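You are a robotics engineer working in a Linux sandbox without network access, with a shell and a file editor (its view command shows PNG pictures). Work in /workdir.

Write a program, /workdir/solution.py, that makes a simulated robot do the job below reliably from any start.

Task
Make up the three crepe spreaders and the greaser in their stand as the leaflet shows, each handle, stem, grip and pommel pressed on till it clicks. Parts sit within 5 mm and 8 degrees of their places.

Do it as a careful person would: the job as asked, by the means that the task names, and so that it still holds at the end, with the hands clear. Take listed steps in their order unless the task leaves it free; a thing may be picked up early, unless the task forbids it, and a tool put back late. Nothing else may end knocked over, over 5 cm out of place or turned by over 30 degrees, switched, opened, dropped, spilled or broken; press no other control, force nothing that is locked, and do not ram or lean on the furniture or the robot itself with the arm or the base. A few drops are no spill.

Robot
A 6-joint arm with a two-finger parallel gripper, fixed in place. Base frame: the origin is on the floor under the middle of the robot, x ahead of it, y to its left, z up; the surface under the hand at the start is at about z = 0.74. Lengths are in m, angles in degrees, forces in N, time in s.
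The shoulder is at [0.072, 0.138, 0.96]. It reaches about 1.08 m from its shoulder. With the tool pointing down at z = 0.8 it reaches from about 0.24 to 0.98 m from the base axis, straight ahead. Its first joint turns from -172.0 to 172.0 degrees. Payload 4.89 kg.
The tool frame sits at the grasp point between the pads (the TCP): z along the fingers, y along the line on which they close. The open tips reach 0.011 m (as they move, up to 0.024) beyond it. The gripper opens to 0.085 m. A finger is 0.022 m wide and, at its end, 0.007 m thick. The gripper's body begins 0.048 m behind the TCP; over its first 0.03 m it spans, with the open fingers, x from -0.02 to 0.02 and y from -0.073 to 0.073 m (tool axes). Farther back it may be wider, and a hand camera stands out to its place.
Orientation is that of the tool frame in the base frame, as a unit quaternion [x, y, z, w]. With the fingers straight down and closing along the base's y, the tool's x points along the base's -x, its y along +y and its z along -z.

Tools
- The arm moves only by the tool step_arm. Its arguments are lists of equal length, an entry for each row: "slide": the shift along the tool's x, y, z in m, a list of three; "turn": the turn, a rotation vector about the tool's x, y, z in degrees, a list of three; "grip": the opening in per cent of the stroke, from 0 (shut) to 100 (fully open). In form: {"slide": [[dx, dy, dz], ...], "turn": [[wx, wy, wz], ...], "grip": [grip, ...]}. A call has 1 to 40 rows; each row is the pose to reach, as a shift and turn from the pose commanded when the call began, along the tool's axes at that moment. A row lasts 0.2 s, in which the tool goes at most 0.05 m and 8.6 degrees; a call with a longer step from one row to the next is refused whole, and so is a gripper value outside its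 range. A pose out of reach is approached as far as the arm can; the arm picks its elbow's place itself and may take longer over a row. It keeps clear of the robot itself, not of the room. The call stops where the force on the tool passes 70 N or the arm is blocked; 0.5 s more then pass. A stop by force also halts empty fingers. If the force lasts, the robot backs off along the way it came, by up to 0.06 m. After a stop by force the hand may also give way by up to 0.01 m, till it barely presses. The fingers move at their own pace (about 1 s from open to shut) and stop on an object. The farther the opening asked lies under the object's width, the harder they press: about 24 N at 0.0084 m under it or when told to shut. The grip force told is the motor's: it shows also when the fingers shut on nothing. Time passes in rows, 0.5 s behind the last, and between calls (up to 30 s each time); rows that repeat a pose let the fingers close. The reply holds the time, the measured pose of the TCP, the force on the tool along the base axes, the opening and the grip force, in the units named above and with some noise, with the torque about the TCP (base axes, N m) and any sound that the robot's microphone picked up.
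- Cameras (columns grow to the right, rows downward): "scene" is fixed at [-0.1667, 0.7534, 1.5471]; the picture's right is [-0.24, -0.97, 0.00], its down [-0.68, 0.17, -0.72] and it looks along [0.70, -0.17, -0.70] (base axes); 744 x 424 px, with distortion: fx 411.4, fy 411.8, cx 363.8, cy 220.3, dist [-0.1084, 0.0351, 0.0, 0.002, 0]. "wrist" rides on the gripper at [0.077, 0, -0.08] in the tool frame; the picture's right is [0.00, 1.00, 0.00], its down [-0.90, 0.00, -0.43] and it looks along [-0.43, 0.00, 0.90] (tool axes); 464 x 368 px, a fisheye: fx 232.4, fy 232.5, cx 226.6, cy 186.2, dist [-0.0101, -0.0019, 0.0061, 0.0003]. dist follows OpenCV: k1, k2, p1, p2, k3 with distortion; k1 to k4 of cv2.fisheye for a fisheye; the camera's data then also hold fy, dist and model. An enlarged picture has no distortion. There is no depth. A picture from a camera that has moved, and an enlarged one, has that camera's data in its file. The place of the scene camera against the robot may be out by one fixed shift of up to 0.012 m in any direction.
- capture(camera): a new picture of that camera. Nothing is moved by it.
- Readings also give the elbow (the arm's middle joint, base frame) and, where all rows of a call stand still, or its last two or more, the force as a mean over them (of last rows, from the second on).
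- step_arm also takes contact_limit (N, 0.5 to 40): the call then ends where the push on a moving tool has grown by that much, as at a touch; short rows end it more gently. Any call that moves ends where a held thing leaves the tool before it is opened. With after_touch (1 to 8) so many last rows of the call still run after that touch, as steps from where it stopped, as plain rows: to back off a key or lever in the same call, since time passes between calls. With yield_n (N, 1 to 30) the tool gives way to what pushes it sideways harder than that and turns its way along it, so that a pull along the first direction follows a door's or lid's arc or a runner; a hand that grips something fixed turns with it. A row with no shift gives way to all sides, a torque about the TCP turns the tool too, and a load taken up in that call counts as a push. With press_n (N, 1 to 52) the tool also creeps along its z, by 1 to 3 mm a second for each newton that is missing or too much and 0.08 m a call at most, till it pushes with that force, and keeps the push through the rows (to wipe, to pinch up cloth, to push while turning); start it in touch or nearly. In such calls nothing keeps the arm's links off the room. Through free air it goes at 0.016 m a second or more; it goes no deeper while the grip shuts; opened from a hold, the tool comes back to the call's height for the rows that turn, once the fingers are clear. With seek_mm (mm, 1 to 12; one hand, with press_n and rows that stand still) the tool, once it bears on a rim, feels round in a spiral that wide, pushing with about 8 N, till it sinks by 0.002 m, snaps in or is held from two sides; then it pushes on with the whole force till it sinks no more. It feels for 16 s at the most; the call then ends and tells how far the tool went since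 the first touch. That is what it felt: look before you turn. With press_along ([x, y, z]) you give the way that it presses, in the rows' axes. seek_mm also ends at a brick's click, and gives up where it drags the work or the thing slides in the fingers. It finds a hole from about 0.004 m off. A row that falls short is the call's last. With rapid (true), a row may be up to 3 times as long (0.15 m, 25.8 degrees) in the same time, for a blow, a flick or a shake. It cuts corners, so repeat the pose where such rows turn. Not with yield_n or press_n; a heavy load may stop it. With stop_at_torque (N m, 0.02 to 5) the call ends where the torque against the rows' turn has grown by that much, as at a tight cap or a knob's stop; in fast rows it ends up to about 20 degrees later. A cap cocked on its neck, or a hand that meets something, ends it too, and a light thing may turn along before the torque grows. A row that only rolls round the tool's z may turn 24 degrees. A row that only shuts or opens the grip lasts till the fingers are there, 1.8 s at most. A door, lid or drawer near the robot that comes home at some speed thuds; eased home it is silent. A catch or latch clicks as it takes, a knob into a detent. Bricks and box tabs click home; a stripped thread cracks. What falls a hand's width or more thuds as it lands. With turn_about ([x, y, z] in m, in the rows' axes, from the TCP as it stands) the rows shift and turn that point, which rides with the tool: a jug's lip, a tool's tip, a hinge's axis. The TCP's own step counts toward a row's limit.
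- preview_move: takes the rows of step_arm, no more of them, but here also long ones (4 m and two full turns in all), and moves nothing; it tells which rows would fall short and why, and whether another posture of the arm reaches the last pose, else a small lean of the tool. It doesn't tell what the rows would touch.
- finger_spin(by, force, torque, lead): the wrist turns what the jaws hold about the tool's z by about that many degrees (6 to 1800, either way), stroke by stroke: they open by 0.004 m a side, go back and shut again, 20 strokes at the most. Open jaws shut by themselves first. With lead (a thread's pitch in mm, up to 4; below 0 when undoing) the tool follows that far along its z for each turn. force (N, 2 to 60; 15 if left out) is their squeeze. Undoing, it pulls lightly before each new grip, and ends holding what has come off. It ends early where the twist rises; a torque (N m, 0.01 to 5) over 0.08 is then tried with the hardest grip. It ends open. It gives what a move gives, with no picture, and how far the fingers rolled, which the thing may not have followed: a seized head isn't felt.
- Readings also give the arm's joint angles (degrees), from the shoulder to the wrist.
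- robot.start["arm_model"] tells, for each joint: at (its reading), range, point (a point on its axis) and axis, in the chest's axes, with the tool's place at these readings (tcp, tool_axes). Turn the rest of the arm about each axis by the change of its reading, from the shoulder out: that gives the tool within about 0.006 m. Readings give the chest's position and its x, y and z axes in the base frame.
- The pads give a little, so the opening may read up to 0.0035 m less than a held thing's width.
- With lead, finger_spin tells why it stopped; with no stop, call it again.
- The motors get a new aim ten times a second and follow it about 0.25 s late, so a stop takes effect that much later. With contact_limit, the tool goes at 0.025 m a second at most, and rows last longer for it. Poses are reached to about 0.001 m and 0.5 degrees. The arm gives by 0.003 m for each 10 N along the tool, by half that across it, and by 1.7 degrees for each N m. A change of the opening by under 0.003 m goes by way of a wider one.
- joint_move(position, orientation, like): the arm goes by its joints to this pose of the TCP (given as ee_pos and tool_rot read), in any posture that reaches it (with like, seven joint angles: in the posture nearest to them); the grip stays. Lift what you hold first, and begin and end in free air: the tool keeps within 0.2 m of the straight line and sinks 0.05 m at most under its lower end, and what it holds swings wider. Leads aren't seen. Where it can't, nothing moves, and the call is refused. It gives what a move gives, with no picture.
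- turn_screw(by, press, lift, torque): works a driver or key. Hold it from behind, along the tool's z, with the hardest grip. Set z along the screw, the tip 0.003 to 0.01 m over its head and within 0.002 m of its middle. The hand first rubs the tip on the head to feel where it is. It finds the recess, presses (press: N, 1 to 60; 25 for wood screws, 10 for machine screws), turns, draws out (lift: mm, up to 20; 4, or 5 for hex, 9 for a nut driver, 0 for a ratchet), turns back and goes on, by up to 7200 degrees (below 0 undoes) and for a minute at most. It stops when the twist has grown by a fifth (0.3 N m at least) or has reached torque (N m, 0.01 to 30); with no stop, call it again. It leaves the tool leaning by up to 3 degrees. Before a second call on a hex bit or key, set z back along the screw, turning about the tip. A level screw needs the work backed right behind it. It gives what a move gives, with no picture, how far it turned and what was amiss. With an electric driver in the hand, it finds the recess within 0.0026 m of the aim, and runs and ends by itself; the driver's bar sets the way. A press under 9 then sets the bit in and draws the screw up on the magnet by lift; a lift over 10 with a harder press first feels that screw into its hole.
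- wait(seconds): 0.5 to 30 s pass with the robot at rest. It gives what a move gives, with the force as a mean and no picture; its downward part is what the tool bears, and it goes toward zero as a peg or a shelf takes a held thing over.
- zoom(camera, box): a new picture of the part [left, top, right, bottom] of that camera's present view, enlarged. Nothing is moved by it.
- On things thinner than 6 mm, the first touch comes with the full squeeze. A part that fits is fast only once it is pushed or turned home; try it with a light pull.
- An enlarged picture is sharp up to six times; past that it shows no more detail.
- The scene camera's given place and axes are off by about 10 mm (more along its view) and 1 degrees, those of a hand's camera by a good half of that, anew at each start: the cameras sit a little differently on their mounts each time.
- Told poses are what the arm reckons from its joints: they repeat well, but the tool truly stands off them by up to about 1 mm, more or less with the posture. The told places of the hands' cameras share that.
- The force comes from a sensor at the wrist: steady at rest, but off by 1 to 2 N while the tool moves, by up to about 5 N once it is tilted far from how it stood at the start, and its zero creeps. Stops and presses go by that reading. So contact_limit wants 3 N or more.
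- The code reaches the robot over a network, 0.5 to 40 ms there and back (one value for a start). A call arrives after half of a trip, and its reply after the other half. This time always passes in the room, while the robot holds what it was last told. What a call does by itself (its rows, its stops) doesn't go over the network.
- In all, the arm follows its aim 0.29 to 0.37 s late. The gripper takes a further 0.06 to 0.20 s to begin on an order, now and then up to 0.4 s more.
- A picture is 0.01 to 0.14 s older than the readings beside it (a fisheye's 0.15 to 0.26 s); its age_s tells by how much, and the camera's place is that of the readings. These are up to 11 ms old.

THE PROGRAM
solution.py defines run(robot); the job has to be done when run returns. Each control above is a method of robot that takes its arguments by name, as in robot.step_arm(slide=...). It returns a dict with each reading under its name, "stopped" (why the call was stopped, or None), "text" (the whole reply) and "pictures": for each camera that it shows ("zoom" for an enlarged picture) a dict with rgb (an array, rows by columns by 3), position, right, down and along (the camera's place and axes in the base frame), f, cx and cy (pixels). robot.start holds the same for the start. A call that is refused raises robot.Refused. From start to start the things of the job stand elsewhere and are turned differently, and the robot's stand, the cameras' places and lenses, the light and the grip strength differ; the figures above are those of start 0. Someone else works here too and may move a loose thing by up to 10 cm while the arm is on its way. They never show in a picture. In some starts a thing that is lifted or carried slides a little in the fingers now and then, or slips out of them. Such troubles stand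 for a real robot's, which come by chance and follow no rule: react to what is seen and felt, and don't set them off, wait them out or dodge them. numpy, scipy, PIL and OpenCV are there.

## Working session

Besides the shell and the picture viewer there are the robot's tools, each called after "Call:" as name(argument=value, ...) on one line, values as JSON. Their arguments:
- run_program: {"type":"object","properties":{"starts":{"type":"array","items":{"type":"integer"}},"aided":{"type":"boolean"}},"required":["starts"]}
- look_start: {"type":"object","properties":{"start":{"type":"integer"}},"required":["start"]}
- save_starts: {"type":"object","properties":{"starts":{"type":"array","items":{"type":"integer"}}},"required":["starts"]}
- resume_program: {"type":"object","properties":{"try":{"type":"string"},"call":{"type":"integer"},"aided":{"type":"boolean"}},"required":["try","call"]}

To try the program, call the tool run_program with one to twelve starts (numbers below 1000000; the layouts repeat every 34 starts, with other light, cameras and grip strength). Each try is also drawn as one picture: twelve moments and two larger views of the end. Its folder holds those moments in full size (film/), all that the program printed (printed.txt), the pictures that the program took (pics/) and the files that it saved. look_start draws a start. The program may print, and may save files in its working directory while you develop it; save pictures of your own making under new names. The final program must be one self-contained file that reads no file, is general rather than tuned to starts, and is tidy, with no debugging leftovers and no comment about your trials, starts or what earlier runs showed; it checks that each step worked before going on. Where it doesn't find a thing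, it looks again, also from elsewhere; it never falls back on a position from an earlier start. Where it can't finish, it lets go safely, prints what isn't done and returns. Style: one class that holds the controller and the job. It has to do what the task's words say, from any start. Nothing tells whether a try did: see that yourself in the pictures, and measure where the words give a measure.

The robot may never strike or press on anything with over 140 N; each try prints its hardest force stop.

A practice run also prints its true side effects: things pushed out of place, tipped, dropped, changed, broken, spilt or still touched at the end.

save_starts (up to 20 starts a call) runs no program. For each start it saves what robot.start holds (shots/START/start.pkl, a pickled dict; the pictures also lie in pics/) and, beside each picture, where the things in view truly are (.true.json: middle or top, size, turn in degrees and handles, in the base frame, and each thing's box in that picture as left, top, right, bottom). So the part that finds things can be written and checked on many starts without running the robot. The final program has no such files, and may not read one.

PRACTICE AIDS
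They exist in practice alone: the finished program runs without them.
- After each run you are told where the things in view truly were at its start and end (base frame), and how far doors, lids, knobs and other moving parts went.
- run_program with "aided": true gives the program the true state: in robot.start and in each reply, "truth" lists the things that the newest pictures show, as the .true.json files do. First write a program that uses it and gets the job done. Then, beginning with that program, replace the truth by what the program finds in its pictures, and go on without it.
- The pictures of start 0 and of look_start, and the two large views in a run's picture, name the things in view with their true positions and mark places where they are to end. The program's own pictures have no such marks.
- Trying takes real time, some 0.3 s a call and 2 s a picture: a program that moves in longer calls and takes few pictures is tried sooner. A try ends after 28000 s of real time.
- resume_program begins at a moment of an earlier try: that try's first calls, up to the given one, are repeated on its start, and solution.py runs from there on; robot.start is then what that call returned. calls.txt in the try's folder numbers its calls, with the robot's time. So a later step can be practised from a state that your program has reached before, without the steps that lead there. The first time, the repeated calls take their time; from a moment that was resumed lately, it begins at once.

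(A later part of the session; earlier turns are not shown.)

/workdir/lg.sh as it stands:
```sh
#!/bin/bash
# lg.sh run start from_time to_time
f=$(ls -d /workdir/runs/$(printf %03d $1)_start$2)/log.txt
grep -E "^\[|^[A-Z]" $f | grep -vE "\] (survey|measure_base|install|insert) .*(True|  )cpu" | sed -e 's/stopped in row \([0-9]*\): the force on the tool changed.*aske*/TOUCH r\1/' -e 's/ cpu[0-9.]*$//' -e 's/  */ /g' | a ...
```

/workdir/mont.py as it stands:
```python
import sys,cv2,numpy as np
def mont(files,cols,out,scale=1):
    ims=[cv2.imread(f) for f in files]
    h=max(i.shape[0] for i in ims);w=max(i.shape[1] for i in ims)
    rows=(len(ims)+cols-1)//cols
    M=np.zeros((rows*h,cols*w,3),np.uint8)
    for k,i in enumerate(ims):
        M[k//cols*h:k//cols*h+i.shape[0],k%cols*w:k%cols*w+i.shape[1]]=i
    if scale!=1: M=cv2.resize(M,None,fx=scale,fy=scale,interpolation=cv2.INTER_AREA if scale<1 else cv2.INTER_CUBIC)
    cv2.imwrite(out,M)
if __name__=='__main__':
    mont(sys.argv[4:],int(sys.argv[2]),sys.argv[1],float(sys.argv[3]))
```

Call:
run_program(starts=[2,3,10,11,12,13,14,15,16,17,18,19], aided=true)

```text
start 2: the program ran to its end; ended at 568 s after 359 calls; force stops 0; side effects: none; picture: runs/013_start2/film.png
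truly, at the start (base frame, m): spreader stand middle [0.472, 0.55, 0.756], turned -41.0 degrees; short spreader bar middle [0.263, 0.478, 0.76], turned -147.0 degrees; medium spreader bar middle [0.211, 0.799, 0.76], turned -61.0 degrees; long spreader bar middle [0.267, 0.74, 0.76], turned -50.0 degrees; felt puck middle [0.678, 0.241, 0.754], turned -69.0 degrees; short spreader handle middle [0.732, 0.325, 0.81], turned -52.0 degrees; red grip middle [0.449, 0.311, 0.757], turned -24.0 degrees; medium spreader handle middle [0.661, 0.417, 0.822], turned -52.0 degrees; green grip middle [0.607, 0.203, 0.757], turned 47.0 degrees; long spreader handle middle [0.697, 0.371, 0.835], turned -52.0 degrees; blue grip middle [0.779, 0.555, 0.757], turned 105.0 degrees; greaser stem middle [0.77, 0.276, 0.797], turned -52.0 degrees; black pommel middle [0.496, 0.147, 0.756], turned -31.0 degrees
truly, at the end (base frame, m): spreader stand middle [0.472, 0.55, 0.756], turned -41.0 degrees; short spreader bar middle [0.391, 0.627, 0.774], turned 139.0 degrees; medium spreader bar middle [0.441, 0.584, 0.774], turned -41.0 degrees; long spreader bar middle [0.492, 0.54, 0.774], turned -41.0 degrees; felt puck middle [0.549, 0.492, 0.775], turned 11.0 degrees; short spreader handle middle [0.391, 0.627, 0.842], turned 18.0 degrees; red grip middle [0.391, 0.627, 0.895], turned 47.0 degrees; medium spreader handle middle [0.441, 0.584, 0.854], turned 5.0 degrees; green grip middle [0.441, 0.584, 0.92], turned 43.0 degrees; long spreader handle middle [0.492, 0.54, 0.867], turned -34.0 degrees; blue grip middle [0.492, 0.54, 0.945], turned 115.0 degrees; greaser stem middle [0.549, 0.492, 0.81], turned -63.0 degrees; black pommel middle [0.483, 0.316, 0.755], turned -155.0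 degrees
The medium bar slipped out of the fingers.
The black pommel slipped out of the fingers.
Stopped: not found: black pommel.
Not in place: black pommel.
real 847 cpu 21 views 133

start 3: the program ran to its end; ended at 540 s after 329 calls; force stops 0; side effects: none; picture: runs/013_start3/film.png
truly, at the start (base frame, m): spreader stand middle [0.505, 0.467, 0.756], turned 42.0 degrees; short spreader bar middle [0.443, 0.823, 0.76], turned -138.0 degrees; medium spreader bar middle [0.54, 0.774, 0.76], turned 129.0 degrees; long spreader bar middle [0.281, 0.731, 0.76], turned 46.0 degrees; felt puck middle [0.885, 0.527, 0.754], turned 45.0 degrees; short spreader handle middle [0.842, 0.405, 0.81], turned -50.0 degrees; red grip middle [0.688, 0.38, 0.757], turned 20.0 degrees; medium spreader handle middle [0.768, 0.494, 0.822], turned -50.0 degrees; green grip middle [0.964, 0.535, 0.757], turned 86.0 degrees; long spreader handle middle [0.805, 0.449, 0.835], turned -50.0 degrees; blue grip middle [0.551, 0.271, 0.757], turned -51.0 degrees; greaser stem middle [0.882, 0.357, 0.797], turned -50.0 degrees; black pommel middle [0.592, 0.671, 0.756], turned -46.0 degrees
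truly, at the end (base frame, m): spreader stand middle [0.505, 0.467, 0.756], turned 42.0 degrees; short spreader bar middle [0.417, 0.397, 0.774], turned 42.0 degrees; medium spreader bar middle [0.467, 0.441, 0.774], turned 42.0 degrees; long spreader bar middle [0.517, 0.486, 0.774], turned -138.0 degrees; felt puck middle [0.573, 0.536, 0.775], turned 4.0 degrees; short spreader handle middle [0.417, 0.397, 0.842], turned -40.0 degrees; red grip middle [0.417, 0.397, 0.895], turned 31.0 degrees; medium spreader handle middle [0.468, 0.441, 0.854], turned -41.0 degrees; green grip middle [0.468, 0.441, 0.92], turned 166.0 degrees; long spreader handle middle [0.517, 0.486, 0.867], turned -41.0 degrees; blue grip middle [0.517, 0.486, 0.945], turned -31.0 degrees; greaser stem middle [0.573, 0.536, 0.81], turned -66.0 degrees; black pommel middle [0.573, 0.536, 0.848], turned -94.0 degrees
The spreaders and the greaser are made up.
real 810 cpu 16 views 101

start 10: the program ran to its end; ended at 466 s after 284 calls; force stops 0; side effects: none; picture: runs/013_start10/film.png
truly, at the start (base frame, m): spreader stand middle [0.513, 0.502, 0.756], turned -46.0 degrees; short spreader bar middle [0.37, 0.342, 0.76], turned -134.0 degrees; medium spreader bar middle [0.209, 0.562, 0.76], turned -89.0 degrees; long spreader bar middle [0.133, 0.761, 0.76], turned -58.0 degrees; felt puck middle [0.505, 0.227, 0.754], turned -152.0 degrees; short spreader handle middle [0.717, 0.256, 0.81], turned -55.0 degrees; red grip middle [0.611, 0.18, 0.757], turned 55.0 degrees; medium spreader handle middle [0.65, 0.352, 0.822], turned -55.0 degrees; green grip middle [0.716, 0.132, 0.757], turned 68.0 degrees; long spreader handle middle [0.684, 0.304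, 0.835], turned -55.0 degrees; blue grip middle [0.783, 0.481, 0.757], turned 94.0 degrees; greaser stem middle [0.752, 0.206, 0.797], turned -55.0 degrees; black pommel middle [0.421, 0.177, 0.756], turned -8.0 degrees; drilled block middle [0.702, 0.278, 0.758], turned -55.0 degrees
truly, at the end (base frame, m): spreader stand middle [0.513, 0.502, 0.756], turned -46.0 degrees; short spreader bar middle [0.44, 0.586, 0.774], turned -46.0 degrees; medium spreader bar middle [0.486, 0.539, 0.774], turned -46.0 degrees; long spreader bar middle [0.532, 0.49, 0.774], turned -46.0 degrees; felt puck middle [0.586, 0.436, 0.775], turned -159.0 degrees; short spreader handle middle [0.44, 0.587, 0.842], turned 11.0 degrees; red grip middle [0.44, 0.587, 0.895], turned 136.0 degrees; medium spreader handle middle [0.486, 0.539, 0.854], turned -69.0 degrees; green grip middle [0.486, 0.539, 0.92], turned 44.0 degrees; long spreader handle middle [0.532, 0.49, 0.867], turned -32.0 degrees; blue grip middle [0.532, 0.49, 0.945], turned 108.0 degrees; greaser stem middle [0.586, 0.436, 0.81], turned -54.0 degrees; black pommel middle [0.586, 0.436, 0.848], turned -16.0 degrees
The spreaders and the greaser are made up.
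real 715 cpu 14 views 93

start 11: the program ran to its end; ended at 480 s after 282 calls; force stops 0; side effects: none; picture: runs/013_start11/film.png
truly, at the start (base frame, m): spreader stand middle [0.543, 0.437, 0.756], turned 40.0 degrees; short spreader bar middle [0.282, 0.53, 0.76], turned -52.0 degrees; medium spreader bar middle [0.257, 0.616, 0.76], turned -26.0 degrees; long spreader bar middle [0.294, 0.782, 0.76], turned -33.0 degrees; felt puck middle [0.79, 0.047, 0.754], turned -40.0 degrees; short spreader handle middle [0.827, 0.189, 0.81], turned -46.0 degrees; red grip middle [0.56, 0.227, 0.757], turned -45.0 degrees; medium spreader handle middle [0.747, 0.272, 0.822], turned -46.0 degrees; green grip middle [0.902, 0.411, 0.757], turned 157.0 degrees; long spreader handle middle [0.787, 0.231, 0.835], turned -46.0 degrees; blue grip middle [0.699, 0.161, 0.757], turned -159.0 degrees; greaser stem middle [0.87, 0.144, 0.797], turned -46.0 degrees; black pommel middle [0.615, 0.13, 0.756], turned 159.0 degrees
truly, at the end (base frame, m): spreader stand middle [0.543, 0.437, 0.756], turned 40.0 degrees; short spreader bar middle [0.454, 0.369, 0.774], turned -140.0 degrees; medium spreader bar middle [0.505, 0.412, 0.774], turned -140.0 degrees; long spreader bar middle [0.556, 0.456, 0.774], turned -140.0 degrees; felt puck middle [0.614, 0.504, 0.775], turned -30.0 degrees; short spreader handle middle [0.454, 0.369, 0.842], turned -20.0 degrees; red grip middle [0.454, 0.369, 0.895], turned -28.0 degrees; medium spreader handle middle [0.505, 0.412, 0.854], turned -27.0 degrees; green grip middle [0.505, 0.412, 0.92], turned 175.0 degrees; long spreader handle middle [0.556, 0.455, 0.867], turned -19.0 degrees; blue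 grip middle [0.556, 0.455, 0.945], turned -127.0 degrees; greaser stem middle [0.614, 0.504, 0.81], turned -43.0 degrees; black pommel middle [0.614, 0.504, 0.848], turned 155.0 degrees
The spreaders and the greaser are made up.
real 734 cpu 14 views 91

start 12: the program ran to its end; ended at 475 s after 283 calls; force stops 0; side effects: none; picture: runs/013_start12/film.png
truly, at the start (base frame, m): spreader stand middle [0.514, 0.433, 0.756], turned 36.0 degrees; short spreader bar middle [0.404, 0.57, 0.76], turned 152.0 degrees; medium spreader bar middle [0.198, 0.693, 0.76], turned 142.0 degrees; long spreader bar middle [0.351, 0.654, 0.76], turned 116.0 degrees; felt puck middle [0.63, 0.276, 0.754], turned 127.0 degrees; short spreader handle middle [0.868, 0.319, 0.81], turned -46.0 degrees; red grip middle [0.711, 0.251, 0.757], turned 25.0 degrees; medium spreader handle middle [0.787, 0.402, 0.822], turned -46.0 degrees; green grip middle [0.556, 0.225, 0.757], turned -125.0 degrees; long spreader handle middle [0.828, 0.361, 0.835], turned -46.0 degrees; blue grip middle [0.856, 0.096, 0.757], turned -140.0 degrees; greaser stem middle [0.911, 0.274, 0.797], turned -46.0 degrees; black pommel middle [0.808, 0.203, 0.756], turned 179.0 degrees
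truly, at the end (base frame, m): spreader stand middle [0.514, 0.433, 0.756], turned 36.0 degrees; short spreader bar middle [0.42, 0.371, 0.774], turned 36.0 degrees; medium spreader bar middle [0.474, 0.411, 0.774], turned 36.0 degrees; long spreader bar middle [0.529, 0.45, 0.774], turned 36.0 degrees; felt puck middle [0.589, 0.495, 0.775], turned -176.0 degrees; short spreader handle middle [0.42, 0.371, 0.842], turned -32.0 degrees; red grip middle [0.42, 0.371, 0.895], turned 46.0 degrees; medium spreader handle middle [0.474, 0.411, 0.854], turned -41.0 degrees; green grip middle [0.474, 0.411, 0.92], turned -104.0 degrees; long spreader handle middle [0.529, 0.45, 0.867], turned -31.0 degrees; blue grip middle [0.529, 0.45, 0.945], turned -112.0 degrees; greaser stem middle [0.589, 0.495, 0.81], turned -53.0 degrees; black pommel middle [0.589, 0.495, 0.848], turned 162.0 degrees
The spreaders and the greaser are made up.
real 738 cpu 14 views 93

start 13: the program ran to its end; ended at 526 s after 307 calls; force stops 0; side effects: none; picture: runs/013_start13/film.png
truly, at the start (base frame, m): spreader stand middle [0.552, 0.419, 0.756], turned 35.0 degrees; short spreader bar middle [0.448, 0.707, 0.76], turned 103.0 degrees; medium spreader bar middle [0.29, 0.478, 0.76], turned -139.0 degrees; long spreader bar middle [0.202, 0.7, 0.76], turned -168.0 degrees; felt puck middle [0.64, 0.219, 0.754], turned -91.0 degrees; short spreader handle middle [0.798, 0.222, 0.81], turned -58.0 degrees; red grip middle [0.771, 0.072, 0.757], turned 104.0 degrees; medium spreader handle middle [0.737, 0.32, 0.822], turned -58.0 degrees; green grip middle [0.928, 0.503, 0.757], turned -171.0 degrees; long spreader handle middle [0.768, 0.271,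 0.835], turned -58.0 degrees; blue grip middle [0.915, 0.133, 0.757], turned 34.0 degrees; greaser stem middle [0.831, 0.169, 0.797], turned -58.0 degrees; black pommel middle [0.699, 0.133, 0.756], turned 47.0 degrees; drilled block middle [0.784, 0.244, 0.758], turned -58.0 degrees
truly, at the end (base frame, m): spreader stand middle [0.552, 0.419, 0.756], turned 35.0 degrees; short spreader bar middle [0.456, 0.361, 0.774], turned 35.0 degrees; medium spreader bar middle [0.511, 0.399, 0.774], turned 35.0 degrees; long spreader bar middle [0.566, 0.436, 0.774], turned 35.0 degrees; felt puck middle [0.628, 0.481, 0.775], turned -103.0 degrees; short spreader handle middle [0.456, 0.361, 0.842], turned -41.0 degrees; red grip middle [0.456, 0.361, 0.895], turned 139.0 degrees; medium spreader handle middle [0.511, 0.399, 0.854], turned -48.0 degrees; green grip middle [0.511, 0.399, 0.92], turned -167.0 degrees; long spreader handle middle [0.566, 0.436, 0.867], turned -47.0 degrees; blue grip middle [0.566, 0.437, 0.945], turned 53.0 degrees; greaser stem middle [0.628, 0.481, 0.81], turned -62.0 degrees; black pommel middle [0.628, 0.481, 0.848], turned 37.0 degrees
The spreaders and the greaser are made up.
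real 800 cpu 15 views 95

start 14: the program ran to its end; ended at 513 s after 314 calls; force stops 0; side effects: none; picture: runs/013_start14/film.png
truly, at the start (base frame, m): spreader stand middle [0.552, 0.495, 0.756], turned -45.0 degrees; short spreader bar middle [0.381, 0.755, 0.76], turned -81.0 degrees; medium spreader bar middle [0.404, 0.671, 0.76], turned -46.0 degrees; long spreader bar middle [0.227, 0.769, 0.76], turned -145.0 degrees; felt puck middle [0.379, 0.384, 0.754], turned 171.0 degrees; short spreader handle middle [0.828, 0.288, 0.81], turned -34.0 degrees; red grip middle [0.674, 0.206, 0.757], turned 152.0 degrees; medium spreader handle middle [0.732, 0.352, 0.822], turned -34.0 degrees; green grip middle [0.667, 0.286, 0.757], turned -85.0 degrees; long spreader handle middle [0.78, 0.32, 0.835], turned -34.0 degrees; blue grip middle [0.74, 0.544, 0.757], turned 70.0 degrees; greaser stem middle [0.88, 0.253, 0.797], turned -34.0 degrees; black pommel middle [0.701, 0.158, 0.756], turned -171.0 degrees
truly, at the end (base frame, m): spreader stand middle [0.552, 0.495, 0.756], turned -45.0 degrees; short spreader bar middle [0.476, 0.578, 0.774], turned -45.0 degrees; medium spreader bar middle [0.524, 0.53, 0.774], turned -45.0 degrees; long spreader bar middle [0.571, 0.483, 0.774], turned 135.0 degrees; felt puck middle [0.624, 0.429, 0.775], turned 143.0 degrees; short spreader handle middle [0.476, 0.577, 0.842], turned -37.0 degrees; red grip middle [0.476, 0.577, 0.895], turned 174.0 degrees; medium spreader handle middle [0.523, 0.53, 0.855], turned -44.0 degrees; green grip middle [0.523, 0.53, 0.92], turned -101.0 degrees; long spreader handle middle [0.571, 0.483, 0.867], turned -15.0 degrees; blue grip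 middle [0.571, 0.483, 0.945], turned 70.0 degrees; greaser stem middle [0.624, 0.429, 0.81], turned -38.0 degrees; black pommel middle [0.624, 0.429, 0.848], turned -170.0 degrees
The spreaders and the greaser are made up.
real 770 cpu 17 views 105

start 15: the program ran to its end; ended at 489 s after 304 calls; force stops 0; side effects: none; picture: runs/013_start15/film.png
truly, at the start (base frame, m): spreader stand middle [0.55, 0.582, 0.756], turned -58.0 degrees; short spreader bar middle [0.454, 0.798, 0.76], turned -60.0 degrees; medium spreader bar middle [0.28, 0.654, 0.76], turned -35.0 degrees; long spreader bar middle [0.203, 0.717, 0.76], turned -60.0 degrees; felt puck middle [0.722, 0.171, 0.754], turned 154.0 degrees; short spreader handle middle [0.83, 0.353, 0.81], turned -46.0 degrees; red grip middle [0.957, 0.327, 0.757], turned 74.0 degrees; medium spreader handle middle [0.749, 0.436, 0.822], turned -46.0 degrees; green grip middle [0.688, 0.26, 0.757], turned -149.0 degrees; long spreader handle middle [0.789, 0.394, 0.835], turned -46.0 degrees; blue grip middle [0.418, 0.399, 0.757], turned -99.0 degrees; greaser stem middle [0.873, 0.308, 0.797], turned -46.0 degrees; black pommel middle [0.626, 0.355, 0.756], turned 107.0 degrees
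truly, at the end (base frame, m): spreader stand middle [0.55, 0.582, 0.756], turned -58.0 degrees; short spreader bar middle [0.496, 0.679, 0.774], turned -58.0 degrees; medium spreader bar middle [0.532, 0.622, 0.774], turned -58.0 degrees; long spreader bar middle [0.567, 0.565, 0.774], turned -58.0 degrees; felt puck middle [0.607, 0.501, 0.775], turned 150.0 degrees; short spreader handle middle [0.496, 0.679, 0.842], turned 10.0 degrees; red grip middle [0.496, 0.679, 0.895], turned 31.0 degrees; medium spreader handle middle [0.532, 0.622, 0.854], turned 0.0 degrees; green grip middle [0.532, 0.623, 0.92], turned -80.0 degrees; long spreader handle middle [0.567, 0.565, 0.867], turned -29.0 degrees; blue grip middle [0.567, 0.566, 0.945], turned -89.0 degrees; greaser stem middle [0.607, 0.501, 0.81], turned 9.0 degrees; black pommel middle [0.607, 0.501, 0.848], turned 71.0 degrees
The spreaders and the greaser are made up.
real 741 cpu 15 views 97

start 16: the program ran to its end; ended at 486 s after 290 calls; force stops 0; side effects: none; picture: runs/013_start16/film.png
truly, at the start (base frame, m): spreader stand middle [0.609, 0.284, 0.756], turned 134.0 degrees; short spreader bar middle [0.375, 0.708, 0.76], turned -98.0 degrees; medium spreader bar middle [0.374, 0.403, 0.76], turned -41.0 degrees; long spreader bar middle [0.563, 0.595, 0.76], turned -137.0 degrees; felt puck middle [0.779, 0.104, 0.754], turned -103.0 degrees; short spreader handle middle [0.895, 0.229, 0.81], turned -45.0 degrees; red grip middle [0.682, 0.451, 0.757], turned -158.0 degrees; medium spreader handle middle [0.813, 0.311, 0.822], turned -45.0 degrees; green grip middle [0.909, 0.102, 0.757], turned -30.0 degrees; long spreader handle middle [0.854, 0.27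, 0.835], turned -45.0 degrees; blue grip middle [0.921, 0.3, 0.757], turned -111.0 degrees; greaser stem middle [0.939, 0.186, 0.797], turned -45.0 degrees; black pommel middle [0.955, 0.067, 0.756], turned -91.0 degrees
truly, at the end (base frame, m): spreader stand middle [0.609, 0.284, 0.756], turned 134.0 degrees; short spreader bar middle [0.681, 0.199, 0.774], turned -46.0 degrees; medium spreader bar middle [0.635, 0.247, 0.774], turned -46.0 degrees; long spreader bar middle [0.589, 0.295, 0.774], turned -46.0 degrees; felt puck middle [0.537, 0.35, 0.775], turned -99.0 degrees; short spreader handle middle [0.681, 0.199, 0.842], turned -45.0 degrees; red grip middle [0.681, 0.199, 0.895], turned 178.0 degrees; medium spreader handle middle [0.636, 0.247, 0.854], turned -26.0 degrees; green grip middle [0.636, 0.247, 0.92], turned 43.0 degrees; long spreader handle middle [0.589, 0.295, 0.867], turned -30.0 degrees; blue grip middle [0.589, 0.295, 0.945], turned -134.0 degrees; greaser stem middle [0.537, 0.35, 0.81], turned -39.0 degrees; black pommel middle [0.537, 0.35, 0.848], turned -85.0 degrees
The spreaders and the greaser are made up.
real 765 cpu 15 views 94

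start 17: the program ran to its end; ended at 539 s after 315 calls; force stops 0; side effects: none; picture: runs/013_start17/film.png
truly, at the start (base frame, m): spreader stand middle [0.777, -0.333, 0.756], turned -135.0 degrees; short spreader bar middle [0.904, -0.107, 0.76], turned -137.0 degrees; medium spreader bar middle [0.853, -0.139, 0.76], turned -142.0 degrees; long spreader bar middle [0.98, -0.081, 0.76], turned 21.0 degrees; felt puck middle [0.399, -0.447, 0.754], turned -53.0 degrees; short spreader handle middle [0.541, -0.55, 0.81], turned -135.0 degrees; red grip middle [0.601, -0.762, 0.757], turned 155.0 degrees; medium spreader handle middle [0.624, -0.469, 0.822], turned -135.0 degrees; green grip middle [0.48, -0.668, 0.757], turned 114.0 degrees; long spreader handle middle [0.583, -0.509, 0.835], turned -135.0 degrees; blue grip middle [0.325, -0.586, 0.757], turned 35.0 degrees; greaser stem middle [0.497, -0.593, 0.797], turned -135.0 degrees; black pommel middle [0.459, -0.201, 0.756], turned 173.0 degrees
truly, at the end (base frame, m): spreader stand middle [0.777, -0.333, 0.756], turned -135.0 degrees; short spreader bar middle [0.86, -0.257, 0.774], turned -135.0 degrees; medium spreader bar middle [0.812, -0.305, 0.774], turned -135.0 degrees; long spreader bar middle [0.766, -0.352, 0.774], turned 45.0 degrees; felt puck middle [0.712, -0.406, 0.775], turned 7.0 degrees; short spreader handle middle [0.859, -0.257, 0.842], turned -82.0 degrees; red grip middle [0.859, -0.257, 0.895], turned -136.0 degrees; medium spreader handle middle [0.812, -0.305, 0.854], turned -80.0 degrees; green grip middle [0.813, -0.305, 0.92], turned -110.0 degrees; long spreader handle middle [0.766, -0.352, 0.867], turned -119.0 degrees;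 blue grip middle [0.766, -0.352, 0.945], turned 74.0 degrees; greaser stem middle [0.712, -0.406, 0.81], turned -83.0 degrees; black pommel middle [0.712, -0.406, 0.848], turned -142.0 degrees
The spreaders and the greaser are made up.
real 830 cpu 18 views 108

start 18: the program ran to its end; ended at 469 s after 302 calls; force stops 0; side effects: none; picture: runs/013_start18/film.png
truly, at the start (base frame, m): spreader stand middle [0.606, 0.487, 0.756], turned -51.0 degrees; short spreader bar middle [0.351, 0.584, 0.76], turned -49.0 degrees; medium spreader bar middle [0.432, 0.59, 0.76], turned -45.0 degrees; long spreader bar middle [0.355, 0.813, 0.76], turned -143.0 degrees; felt puck middle [0.373, 0.431, 0.754], turned 84.0 degrees; short spreader handle middle [0.906, 0.292, 0.81], turned -42.0 degrees; red grip middle [0.582, 0.222, 0.757], turned 85.0 degrees; medium spreader handle middle [0.819, 0.368, 0.822], turned -42.0 degrees; green grip middle [0.815, 0.205, 0.757], turned -164.0 degrees; long spreader handle middle [0.863, 0.33, 0.835], turned -42.0 degrees; blue grip middle [0.575, 0.111, 0.757], turned 61.0 degrees; greaser stem middle [0.953, 0.25, 0.797], turned -42.0 degrees; black pommel middle [0.524, 0.249, 0.756], turned 133.0 degrees
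truly, at the end (base frame, m): spreader stand middle [0.606, 0.487, 0.756], turned -51.0 degrees; short spreader bar middle [0.54, 0.578, 0.774], turned -51.0 degrees; medium spreader bar middle [0.581, 0.526, 0.774], turned -51.0 degrees; long spreader bar middle [0.624, 0.473, 0.774], turned 129.0 degrees; felt puck middle [0.672, 0.416, 0.775], turned 45.0 degrees; short spreader handle middle [0.541, 0.578, 0.842], turned 17.0 degrees; red grip middle [0.541, 0.578, 0.895], turned 161.0 degrees; medium spreader handle middle [0.581, 0.526, 0.854], turned -59.0 degrees; green grip middle [0.581, 0.526, 0.92], turned -178.0 degrees; long spreader handle middle [0.624, 0.474, 0.867], turned -20.0 degrees; blue grip middle [0.625, 0.474, 0.945], turned 92.0 degrees; greaser stem middle [0.672, 0.416, 0.81], turned 9.0 degrees; black pommel middle [0.672, 0.416, 0.848], turned 107.0 degrees
The spreaders and the greaser are made up.
real 754 cpu 14 views 96

start 19: the program ran to its end; ended at 246 s after 105 calls; force stops 0; side effects: none; picture: runs/013_start19/film.png
truly, at the start (base frame, m): spreader stand middle [0.456, 0.426, 0.756], turned 133.0 degrees; short spreader bar middle [0.386, 0.711, 0.76], turned 125.0 degrees; medium spreader bar middle [0.453, 0.697, 0.76], turned 133.0 degrees; long spreader bar middle [0.21, 0.838, 0.76], turned -9.0 degrees; felt puck middle [0.623, 0.185, 0.754], turned 45.0 degrees; short spreader handle middle [0.763, 0.435, 0.81], turned -44.0 degrees; red grip middle [0.591, 0.582, 0.757], turned 14.0 degrees; medium spreader handle middle [0.68, 0.516, 0.822], turned -44.0 degrees; green grip middle [0.598, 0.284, 0.757], turned 124.0 degrees; long spreader handle middle [0.722, 0.476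, 0.835], turned -44.0 degrees; blue grip middle [0.758, 0.323, 0.757], turned -43.0 degrees; greaser stem middle [0.807, 0.392, 0.797], turned -44.0 degrees; black pommel middle [0.875, 0.609, 0.756], turned -123.0 degrees
truly, at the end (base frame, m): spreader stand middle [0.456, 0.426, 0.756], turned 133.0 degrees; short spreader bar middle [0.386, 0.711, 0.76], turned 125.0 degrees; medium spreader bar middle [0.453, 0.697, 0.76], turned 133.0 degrees; long spreader bar middle [0.21, 0.838, 0.76], turned -9.0 degrees; felt puck middle [0.623, 0.185, 0.754], turned 45.0 degrees; short spreader handle middle [0.763, 0.435, 0.81], turned -44.0 degrees; red grip middle [0.591, 0.582, 0.757], turned 14.0 degrees; medium spreader handle middle [0.68, 0.516, 0.822], turned -44.0 degrees; green grip middle [0.598, 0.284, 0.757], turned 124.0 degrees; long spreader handle middle [0.722, 0.476, 0.835], turned -44.0 degrees; blue grip middle [0.758, 0.323, 0.757], turned -43.0 degrees; greaser stem middle [0.807, 0.392, 0.797], turned -44.0 degrees; black pommel middle [0.875, 0.609, 0.756], turned -123.0 degrees
Stopped: not found: medium bar, short bar, medium handle, black pommel.
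Not in place: long bar, medium bar, short bar, long handle, medium handle, short handle, blue grip, green grip, red grip, felt puck, greaser stem, black pommel.
real 317 cpu 13 views 62
```

```bash
cd /workdir; for s in 2 3 10 11 12 13 14 15 16 17 18; do echo == $s; ./lg.sh 13 $s | grep -E "False|slipped|forget|NO ROUTE|push|set_down|TRUTH (SLID [^h]*\[|MOVED)|left the tool|put_aside|thud" | grep -v "SLID.*handle" | cut -c1-135; done; ./lg.sh 13 2 105 150 | cut -c1-140 | head -32
```

```text
== 2
[118s c72] SAY The medium bar slipped out of the fingers.
[118s c72] pick medium bar False
[240s c156] press medium handle False off [ 0.57 0.27 15.45]
[479s c303] TRUTH SLID black pommel [ 75.6 -62.46 118.98]
[479s c303] [556.2 383.7 888.2] y-176.9 l179.8 F [0.8, 0.4, -0.6] w 0.0 stopped in row 12: the held thing left the tool; the commanded 
[479s c303] SAY The black pommel slipped out of the fingers.
[479s c303] insert black pommel False
== 3
[144s c85] press medium bar False off [-0.24 -0.08 15.62]
[198s c121] press short bar False off [ 0.54 0.78 17.91]
[453s c272] set_down True
== 10
== 11
== 12
[399s c237] measure_base felt puck False
== 13
[101s c54] TRUTH SLID long bar [ 0.28 -0.17 4.9 ]
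[192s c110] press short bar False off [ 0.28 0.52 16.41]
== 14
== 15
[228s c148] press medium handle False off [-0.01 -0.48 14.49]
== 16
== 17
[346s c207] TRUTH SLID blue grip [ 0.24 0.01 -3.5 ]
== 18
[100s c57] TRUTH SLID long bar [ 0.02 -1.02 4.51]
[436s c278] TRUTH MOVED black pommel [524. 249. 756.] [434. 273. 756.]
[436s c279] forget black pommel 
[436s c281] pick black pommel False
[106s c64] TRUTH LET GO long bar [492. 540. 774.] [ 18. 180. 40.]
[106s c65] v35 fit long bar 1.00/220 [492. 540.7 754.7] y48.6 l0.6 d[ 0.01 -0.39 0.97] a0.6 err[0.17 0.67 0.74]
[106s c65] confirm long bar True
[106s c65] survey 
[106s c65] plan_move medium bar cost 0.1 pick [210.8 800.4 785.5] y-151.6 l179.9 put [441.8 585.3 799.7] y-131.3 l180.0
[111s c68] v37 fit medium bar 1.00/220 [211.7 800.3 740.1] y28.4 l0.0 d[ 0.91 -0.02 0.51] a0.0 err[0.72 1.35 0.12]
[118s c72] SAY The medium bar slipped out of the fingers.
[118s c72] pick medium bar False
[121s c73] TRUTH LET GO medium bar [211. 803. 760.] [ 18. 150. 40.]
[121s c75] v39 fit medium bar 1.00/220 [211.2 804.9 739.6] y31.0 l0.1 d[-1.22 -0.51 0.01] a1.0 err[ 0.24 1.91 -0.42]
[121s c75] survey 
[121s c75] plan_move medium bar cost 0.1 pick [211.2 804.9 785.5] y-149.0 l179.9 put [441.8 585.3 799.7] y-131.3 l180.0
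[125s c78] v41 fit medium bar 1.00/220 [211.4 804.6 740.1] y31.0 l0.0 d[ 0.18 -0.33 0.51] a0.0 err[0.41 1.58 0.08]
[132s c82] pick medium bar True
[132s c83] v42 fit medium bar 0.96/163 [211.1 804.3 790. ] y30.5 l0.2 d[-0.45 0.22 0.02] a0.5 err[0.17 1.4 0.01]
[132s c83] gauge_hold True hold [ 1.05 0.32 45.61] axis [ -0.48 -0.2 -57.3 ]
[136s c85] v43 fit medium bar 0.98/162 [445.1 634.8 820.8] y48.5 l0.4 d[ 0.12 -0.21 0.18] a0.3 err[0.22 0.81 0.77]
[136s c85] gauge_hold True hold [ 1.26 0.3 45.24] axis [ -0.7 -0.32 -57.29]
[136s c86] v44 fit stand 1.00/224 [471.1 550.9 739.7] y-41.2 l0.1 d[-0.58 -0.23 -0.07] a0.1 err[-0.91 0.84 -0.28]
[136s c86] measure_base medium bar True
[146s c92] [441.9 585.4 800.7] y-130.8 l179.1 F [0.4, 0.6, 0.8] w 0.0178 TOUCH r16 
[146s c92] press medium bar True off [ 0.2 -0.11 1.63]
[146s c92] insert medium bar True
[149s c94] TRUTH LET GO medium bar [441. 584. 774.] [ 18. 150. 40.]
[149s c95] v45 fit medium bar 1.00/208 [441.4 585. 755.3] y48.8 l0.8 d[0.47 0.04 1.45] a0.8 err[0.67 1.05 1.27]
[149s c95] confirm medium bar True
[149s c95] survey 
[149s c95] plan_move short bar cost 0.2 pick [262.9 478.8 785.6] y-57.3 l179.9 put [390.8 629.2 799.9] y-131.2 l180.0
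```

```bash
cd /workdir && ./lg.sh 13 2 462 500 | cut -c1-150 | head -24; grep -A1 "c30[23]\]" runs/013_start2/log.txt | cut -c1-260 | head; ls runs/013_start2/v | tail -42 | head -12
```

```text
[462s c293] TRUTH LET GO greaser stem [549. 492. 810.] [52. 52. 74.]
[462s c293] confirm greaser stem True
[462s c293] survey 
[462s c293] plan_move black pommel cost 0.1 pick [496.7 148.6 771.6] y-180.0 l180.0 put [551.1 492.3 863.5] y-176.2 l180.0
[467s c296] v97 fit black pommel 0.78/200 [497.4 147.6 739.3] y0.0 l0.0 d[ 0.67 -1.03 -0.31] a0.0 err[ 1.38 0.58 -0.58]
[476s c301] pick black pommel True
[476s c302] v98 fit black pommel 0.91/164 [498.5 148.1 788.4] y0.0 l0.1 d[ 1.26 0.37 -1.24] a0.4 err[ 2.44 1.11 -2.43]
[476s c302] gauge_hold True hold [-1.91 0.19 32.9 ] axis [ 0.19 0.22 -57.3 ]
[479s c303] TRUTH SLID black pommel [ 75.6 -62.46 118.98]
[479s c303] [556.2 383.7 888.2] y-176.9 l179.8 F [0.8, 0.4, -0.6] w 0.0 stopped in row 12: the held thing left the tool; the commanded pose is 
[479s c303] SAY The black pommel slipped out of the fingers.
[479s c303] insert black pommel False
[482s c304] TRUTH LET GO black pommel [483. 316. 755.] [34. 34. 33.]
[482s c306] v100 fit black pommel 0.31/159 [482.1 319.4 739.6] y0.0 l0.0 d[-1.22 2.74 -0. ] a0.0 err[-0.93 3.39 0.72]
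[486s c309] v102 fit black pommel 0.21/148 [483.5 318.7 739.6] y-0.0 l0.0 d[ 0.36 2.11 -0.01] a0.0 err[0.48 2.72 0.71]
[499s c316] v106 fit black pommel 0.00/0 [383.6 566.8 739.6] y0.0 l0.0 d[0. 0. 0.] a0.0 err[-99.37 250.77 0.72]
[499s c317] v107 fit black pommel 0.90/20 [344. 613.9 739.6] y-0.0 l0.0 d[ 3.59 -3.59 -0. ] a0.0 err[-138.97 297.93 0.72]
[476s c302]   v98 fit black pommel 0.91/164 [498.5 148.1 788.4] y0.0 l0.1 d[ 1.26  0.37 -1.24] a0.4 err[ 2.44  1.11 -2.43]
[476s c302] gauge_hold True hold [-1.91  0.19 32.9 ] axis [  0.19   0.22 -57.3 ] cpu0.0
[479s c303] TRUTH SLID black pommel [ 75.6  -62.46 118.98]
[479s c303]     [556.2 383.7 888.2] y-176.9 l179.8 F [0.8, 0.4, -0.6] w 0.0 stopped in row 12: the held thing left the tool; the commanded pose is 
[479s c303] SAY The black pommel slipped out of the fingers.
[479s c303] insert black pommel False cpu0.0
[482s c304] TRUTH LET GO black pommel [483. 316. 755.] [34. 34. 33.]
113.jpg
113.pkl
114.jpg
114.pkl
115.jpg
115.pkl
116.jpg
116.pkl
117.jpg
117.pkl
118.jpg
118.pkl
```

```bash
cd /workdir && ./lg.sh 13 19 45 130 | cut -c1-120 | head -50
```

```text
[49s c20] v10 fit stand 0.99/396 [458.4 427.5 733.1] y133.4 l0.7 d[ 1.99 -0.68 -6.93] a0.7 err[ 2.46 1.34 -6.93]
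[49s c20] calibrate [ 4.16 3.12 -6.11] [ 0.53 -0.63 -0.08] stand [456.2 425.5 739.4] y133.2 l0.0
[53s c23] v12 fit short bar 0.75/204 [431.9 676.2 739.5] y43.1 l0.3 d[6.23 4.71 0.06] a4.9 err[ 45.95 -34.85 -0.5 ]
[53s c24] v13 fit long bar 0.14/213 [385.2 712.9 739.4] y37.8 l0.0 d[ 0.44 0.29 -0. ] a1.8 err[ 175.21 -125.06 -0.57]
[53s c24] v13 fit medium bar 0.39/220 [374.9 702.4 739.4] y34.6 l0.0 d[-5.03 -6.71 -0.02] a1.4 err[-78.11 5.41 -0.58]
[53s c24] v13 fit short bar 0.60/220 [387.3 711. 739.4] y34.7 l0.1 d[ 0.97 -2.83 -0.05] a1.3 err[ 1.36 -0.01 -0.61]
[53s c25] v14 fit long bar 0.95/220 [211.2 839.8 739.5] y80.9 l0.0 d[-0.31 -0.51 0.07] a0.1 err[ 1.2 1.76 -0.49]
[53s c25] v14 fit short bar 0.92/200 [206.6 810.1 739.5] y80.7 l0.2 d[2.65 7.23 0.06] a3.3 err[-179.48 99.09 -0.51]
[57s c28] v16 fit long bar 0.58/212 [387.3 711.5 739.5] y34.6 l0.2 d[ 0.18 -0.26 0.03] a1.6 err[ 177.37 -126.58 -0.53]
[57s c28] v16 fit medium bar 0.66/220 [384. 709.2 739.5] y34.6 l0.2 d[ 0.12 -0.18 0.04] a1.4 err[-68.92 12.15 -0.53]
[57s c28] v16 fit short bar 1.00/220 [385.9 710.5 739.5] y34.6 l0.2 d[ 0.46 -0.13 0.03] a1.6 err[-0.02 -0.54 -0.54]
[62s c33] v20 fit red grip 0.96/106 [590.8 582. 739.4] y-0.0 l0.1 d[-0.39 -0.38 -0.02] a0.1 err[-0.17 0.02 -0.83]
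[62s c34] v21 fit black pommel 0.56/112 [874.9 607.4 739.4] y0.0 l0.0 d[-4.89 -0.94 -0.04] a0.0 err[-0.09 -1.63 -0.45]
[67s c37] v23 fit blue grip 0.96/112 [757.9 323.3 739.4] y-0.0 l0.1 d[ 0.23 -0.65 -0.03] a0.1 err[-0.07 0.3 -0.84]
[71s c40] v25 fit rack 0.75/195 [746.7 452.3 739.6] y135.4 l0.0 d[-1.36 -0.26 0.12] a0.4 err[ 1.72 -0.68 -0.45]
[71s c41] v26 fit green grip 1.00/108 [599. 283.7 739.4] y-0.0 l0.1 d[-0.04 -0.21 -0.07] a0.1 err[ 0.97 -0.32 -0.88]
[71s c42] v27 fit felt puck 1.00/220 [623.9 183.9 739.7] y-0.0 l0.1 d[-0.09 -0.05 0.25] a0.1 err[ 0.87 -1.08 -0.31]
[76s c44] v28 fit rack 0.80/220 [744.5 452.7 739.8] y135.2 l0.1 d[-2.21 0.31 0.25] a0.1 err[-0.49 -0.36 -0.19]
[76s c44] v28 fit long handle 1.00/132 [721.8 475.8 747.8] y-44.8 l0.2 d[ 0.06 0.89 -0.02] a0.2 err[ 0.17 -0.3 -0.19]
[76s c44] v28 fit medium handle 0.55/108 [680.4 516.4 747.9] y-44.8 l0.2 d[ 0.2 0.33 -0.01] a0.2 err[0.7 0.42 0.39]
[76s c44] v28 fit medium handle 0.55/108 [680.8 517.1 747.9] y-44.8 l0.3 d[ 0.37 0.66 -0.01] a0.2 err[0.87 0.75 0.39]
[76s c44] v28 fit short handle 1.00/83 [763.1 434.5 747.8] y-44.8 l0.2 d[ 0.25 0.19 -0.01] a0.2 err[ 0.31 -0.61 -0.23]
[76s c44] v28 fit greaser stem 0.85/59 [807.1 390.6 759.7] y-44.8 l0.3 d[ 0.12 -0.22 -0. ] a0.2 err[ 0.13 -1.59 -0.29]
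[76s c44] read_rack 
[85s c48] v30 fit rack 0.90/198 [744.3 452.6 740. ] y-44.8 l0.1 d[-0.19 -0.03 0.22] a0.0 err[-0.68 -0.39 0.02]
[85s c48] v30 fit medium handle 0.00/0 [721.9 474.9 748.1] y-44.8 l0.1 d[0. 0. 0.] a0.0 err[ 41.93 -41.2 0.56]
[85s c48] v30 fit medium handle 0.00/0 [721.9 474.9 748.1] y-44.8 l0.1 d[0. 0. 0.] a0.0 err[ 41.93 -41.2 0.56]
[85s c48] read_rack 
[93s c51] v32 fit felt puck 0.00/120 [ 157.4 1150.8 739.4] y0.0 l0.0 d[0. 0. 0.] a0.0 err[-465.6 965.85 -0.56]
[102s c53] v33 fit rack 0.94/200 [744.6 452.5 740.2] y-44.8 l0.1 d[ 0.34 -0.15 0.15] a0.0 err[-0.34 -0.54 0.18]
[102s c53] v33 fit medium handle 0.00/0 [722.2 474.7 748.2] y-44.8 l0.1 d[0. 0. 0.] a0.0 err[ 42.27 -41.36 0.72]
[102s c53] v33 fit medium handle 0.00/0 [722.2 474.7 748.2] y-44.8 l0.1 d[0. 0. 0.] a0.0 err[ 42.27 -41.36 0.72]
[102s c53] read_rack 
[114s c58] v36 fit rack 0.87/201 [744.6 452.3 740.2] y-44.8 l0.1 d[-0.07 -0.18 0.05] a0.0 err[-0.41 -0.72 0.22]
[114s c58] v36 fit medium handle 0.00/0 [722.1 474.5 748.3] y-44.8 l0.1 d[0. 0. 0.] a0.0 err[ 42.21 -41.55 0.77]
[114s c58] v36 fit medium handle 0.00/0 [722.1 474.5 748.3] y-44.8 l0.1 d[0. 0. 0.] a0.0 err[ 42.21 -41.55 0.77]
[114s c58] read_rack 
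[119s c60] forget short bar 
[119s c62] v39 fit black pommel 0.57/131 [874.4 607.1 739.4] y0.0 l0.0 d[-4.21 -3.05 -0.03] a0.0 err[-0.58 -1.91 -0.44]
[123s c64] v40 fit rack 0.93/199 [744.4 452.5 740.3] y-44.8 l0.1 d[-0.19 0.23 0.12] a0.0 err[-0.61 -0.49 0.34]
[123s c64] v40 fit medium handle 0.00/0 [721.9 474.8 748.4] y-44.8 l0.1 d[0. 0. 0.] a0.0 err[ 42.02 -41.34 0.89]
[123s c64] v40 fit medium handle 0.00/0 [721.9 474.8 748.4] y-44.8 l0.1 d[0. 0. 0.] a0.0 err[ 42.02 -41.34 0.89]
[123s c64] read_rack 
[127s c67] v42 fit black pommel 0.61/100 [876.9 608.5 739.4] y-0.0 l0.0 d[-1.16 -9.25 -0.05] a0.0 err[ 1.88 -0.46 -0.46]
[130s c69] v43 fit rack 0.93/199 [744.3 452.5 740.4] y-44.8 l0.1 d[-0.04 -0.05 0.04] a0.0 err[-0.65 -0.55 0.38]
[130s c69] v43 fit medium handle 0.00/0 [721.9 474.7 748.4] y-44.8 l0.1 d[0. 0. 0.] a0.0 err[ 41.99 -41.38 0.94]
[130s c69] v43 fit medium handle 0.00/0 [721.9 474.7 748.4] y-44.8 l0.1 d[0. 0. 0.] a0.0 err[ 41.99 -41.38 0.94]
[130s c69] read_rack 
```

```bash
cd /workdir && d=runs/013_start19/v && python mont.py tmp/m.png 4 0.95 $d/011.jpg $d/012.jpg $d/013.jpg $d/014.jpg $d/019.jpg $d/021.jpg $d/028.jpg $d/030.jpg $d/039.jpg $d/042.jpg runs/013_start2/v/099.jpg runs/013_start2/v/100.jpg
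```

```text
(no output)
```

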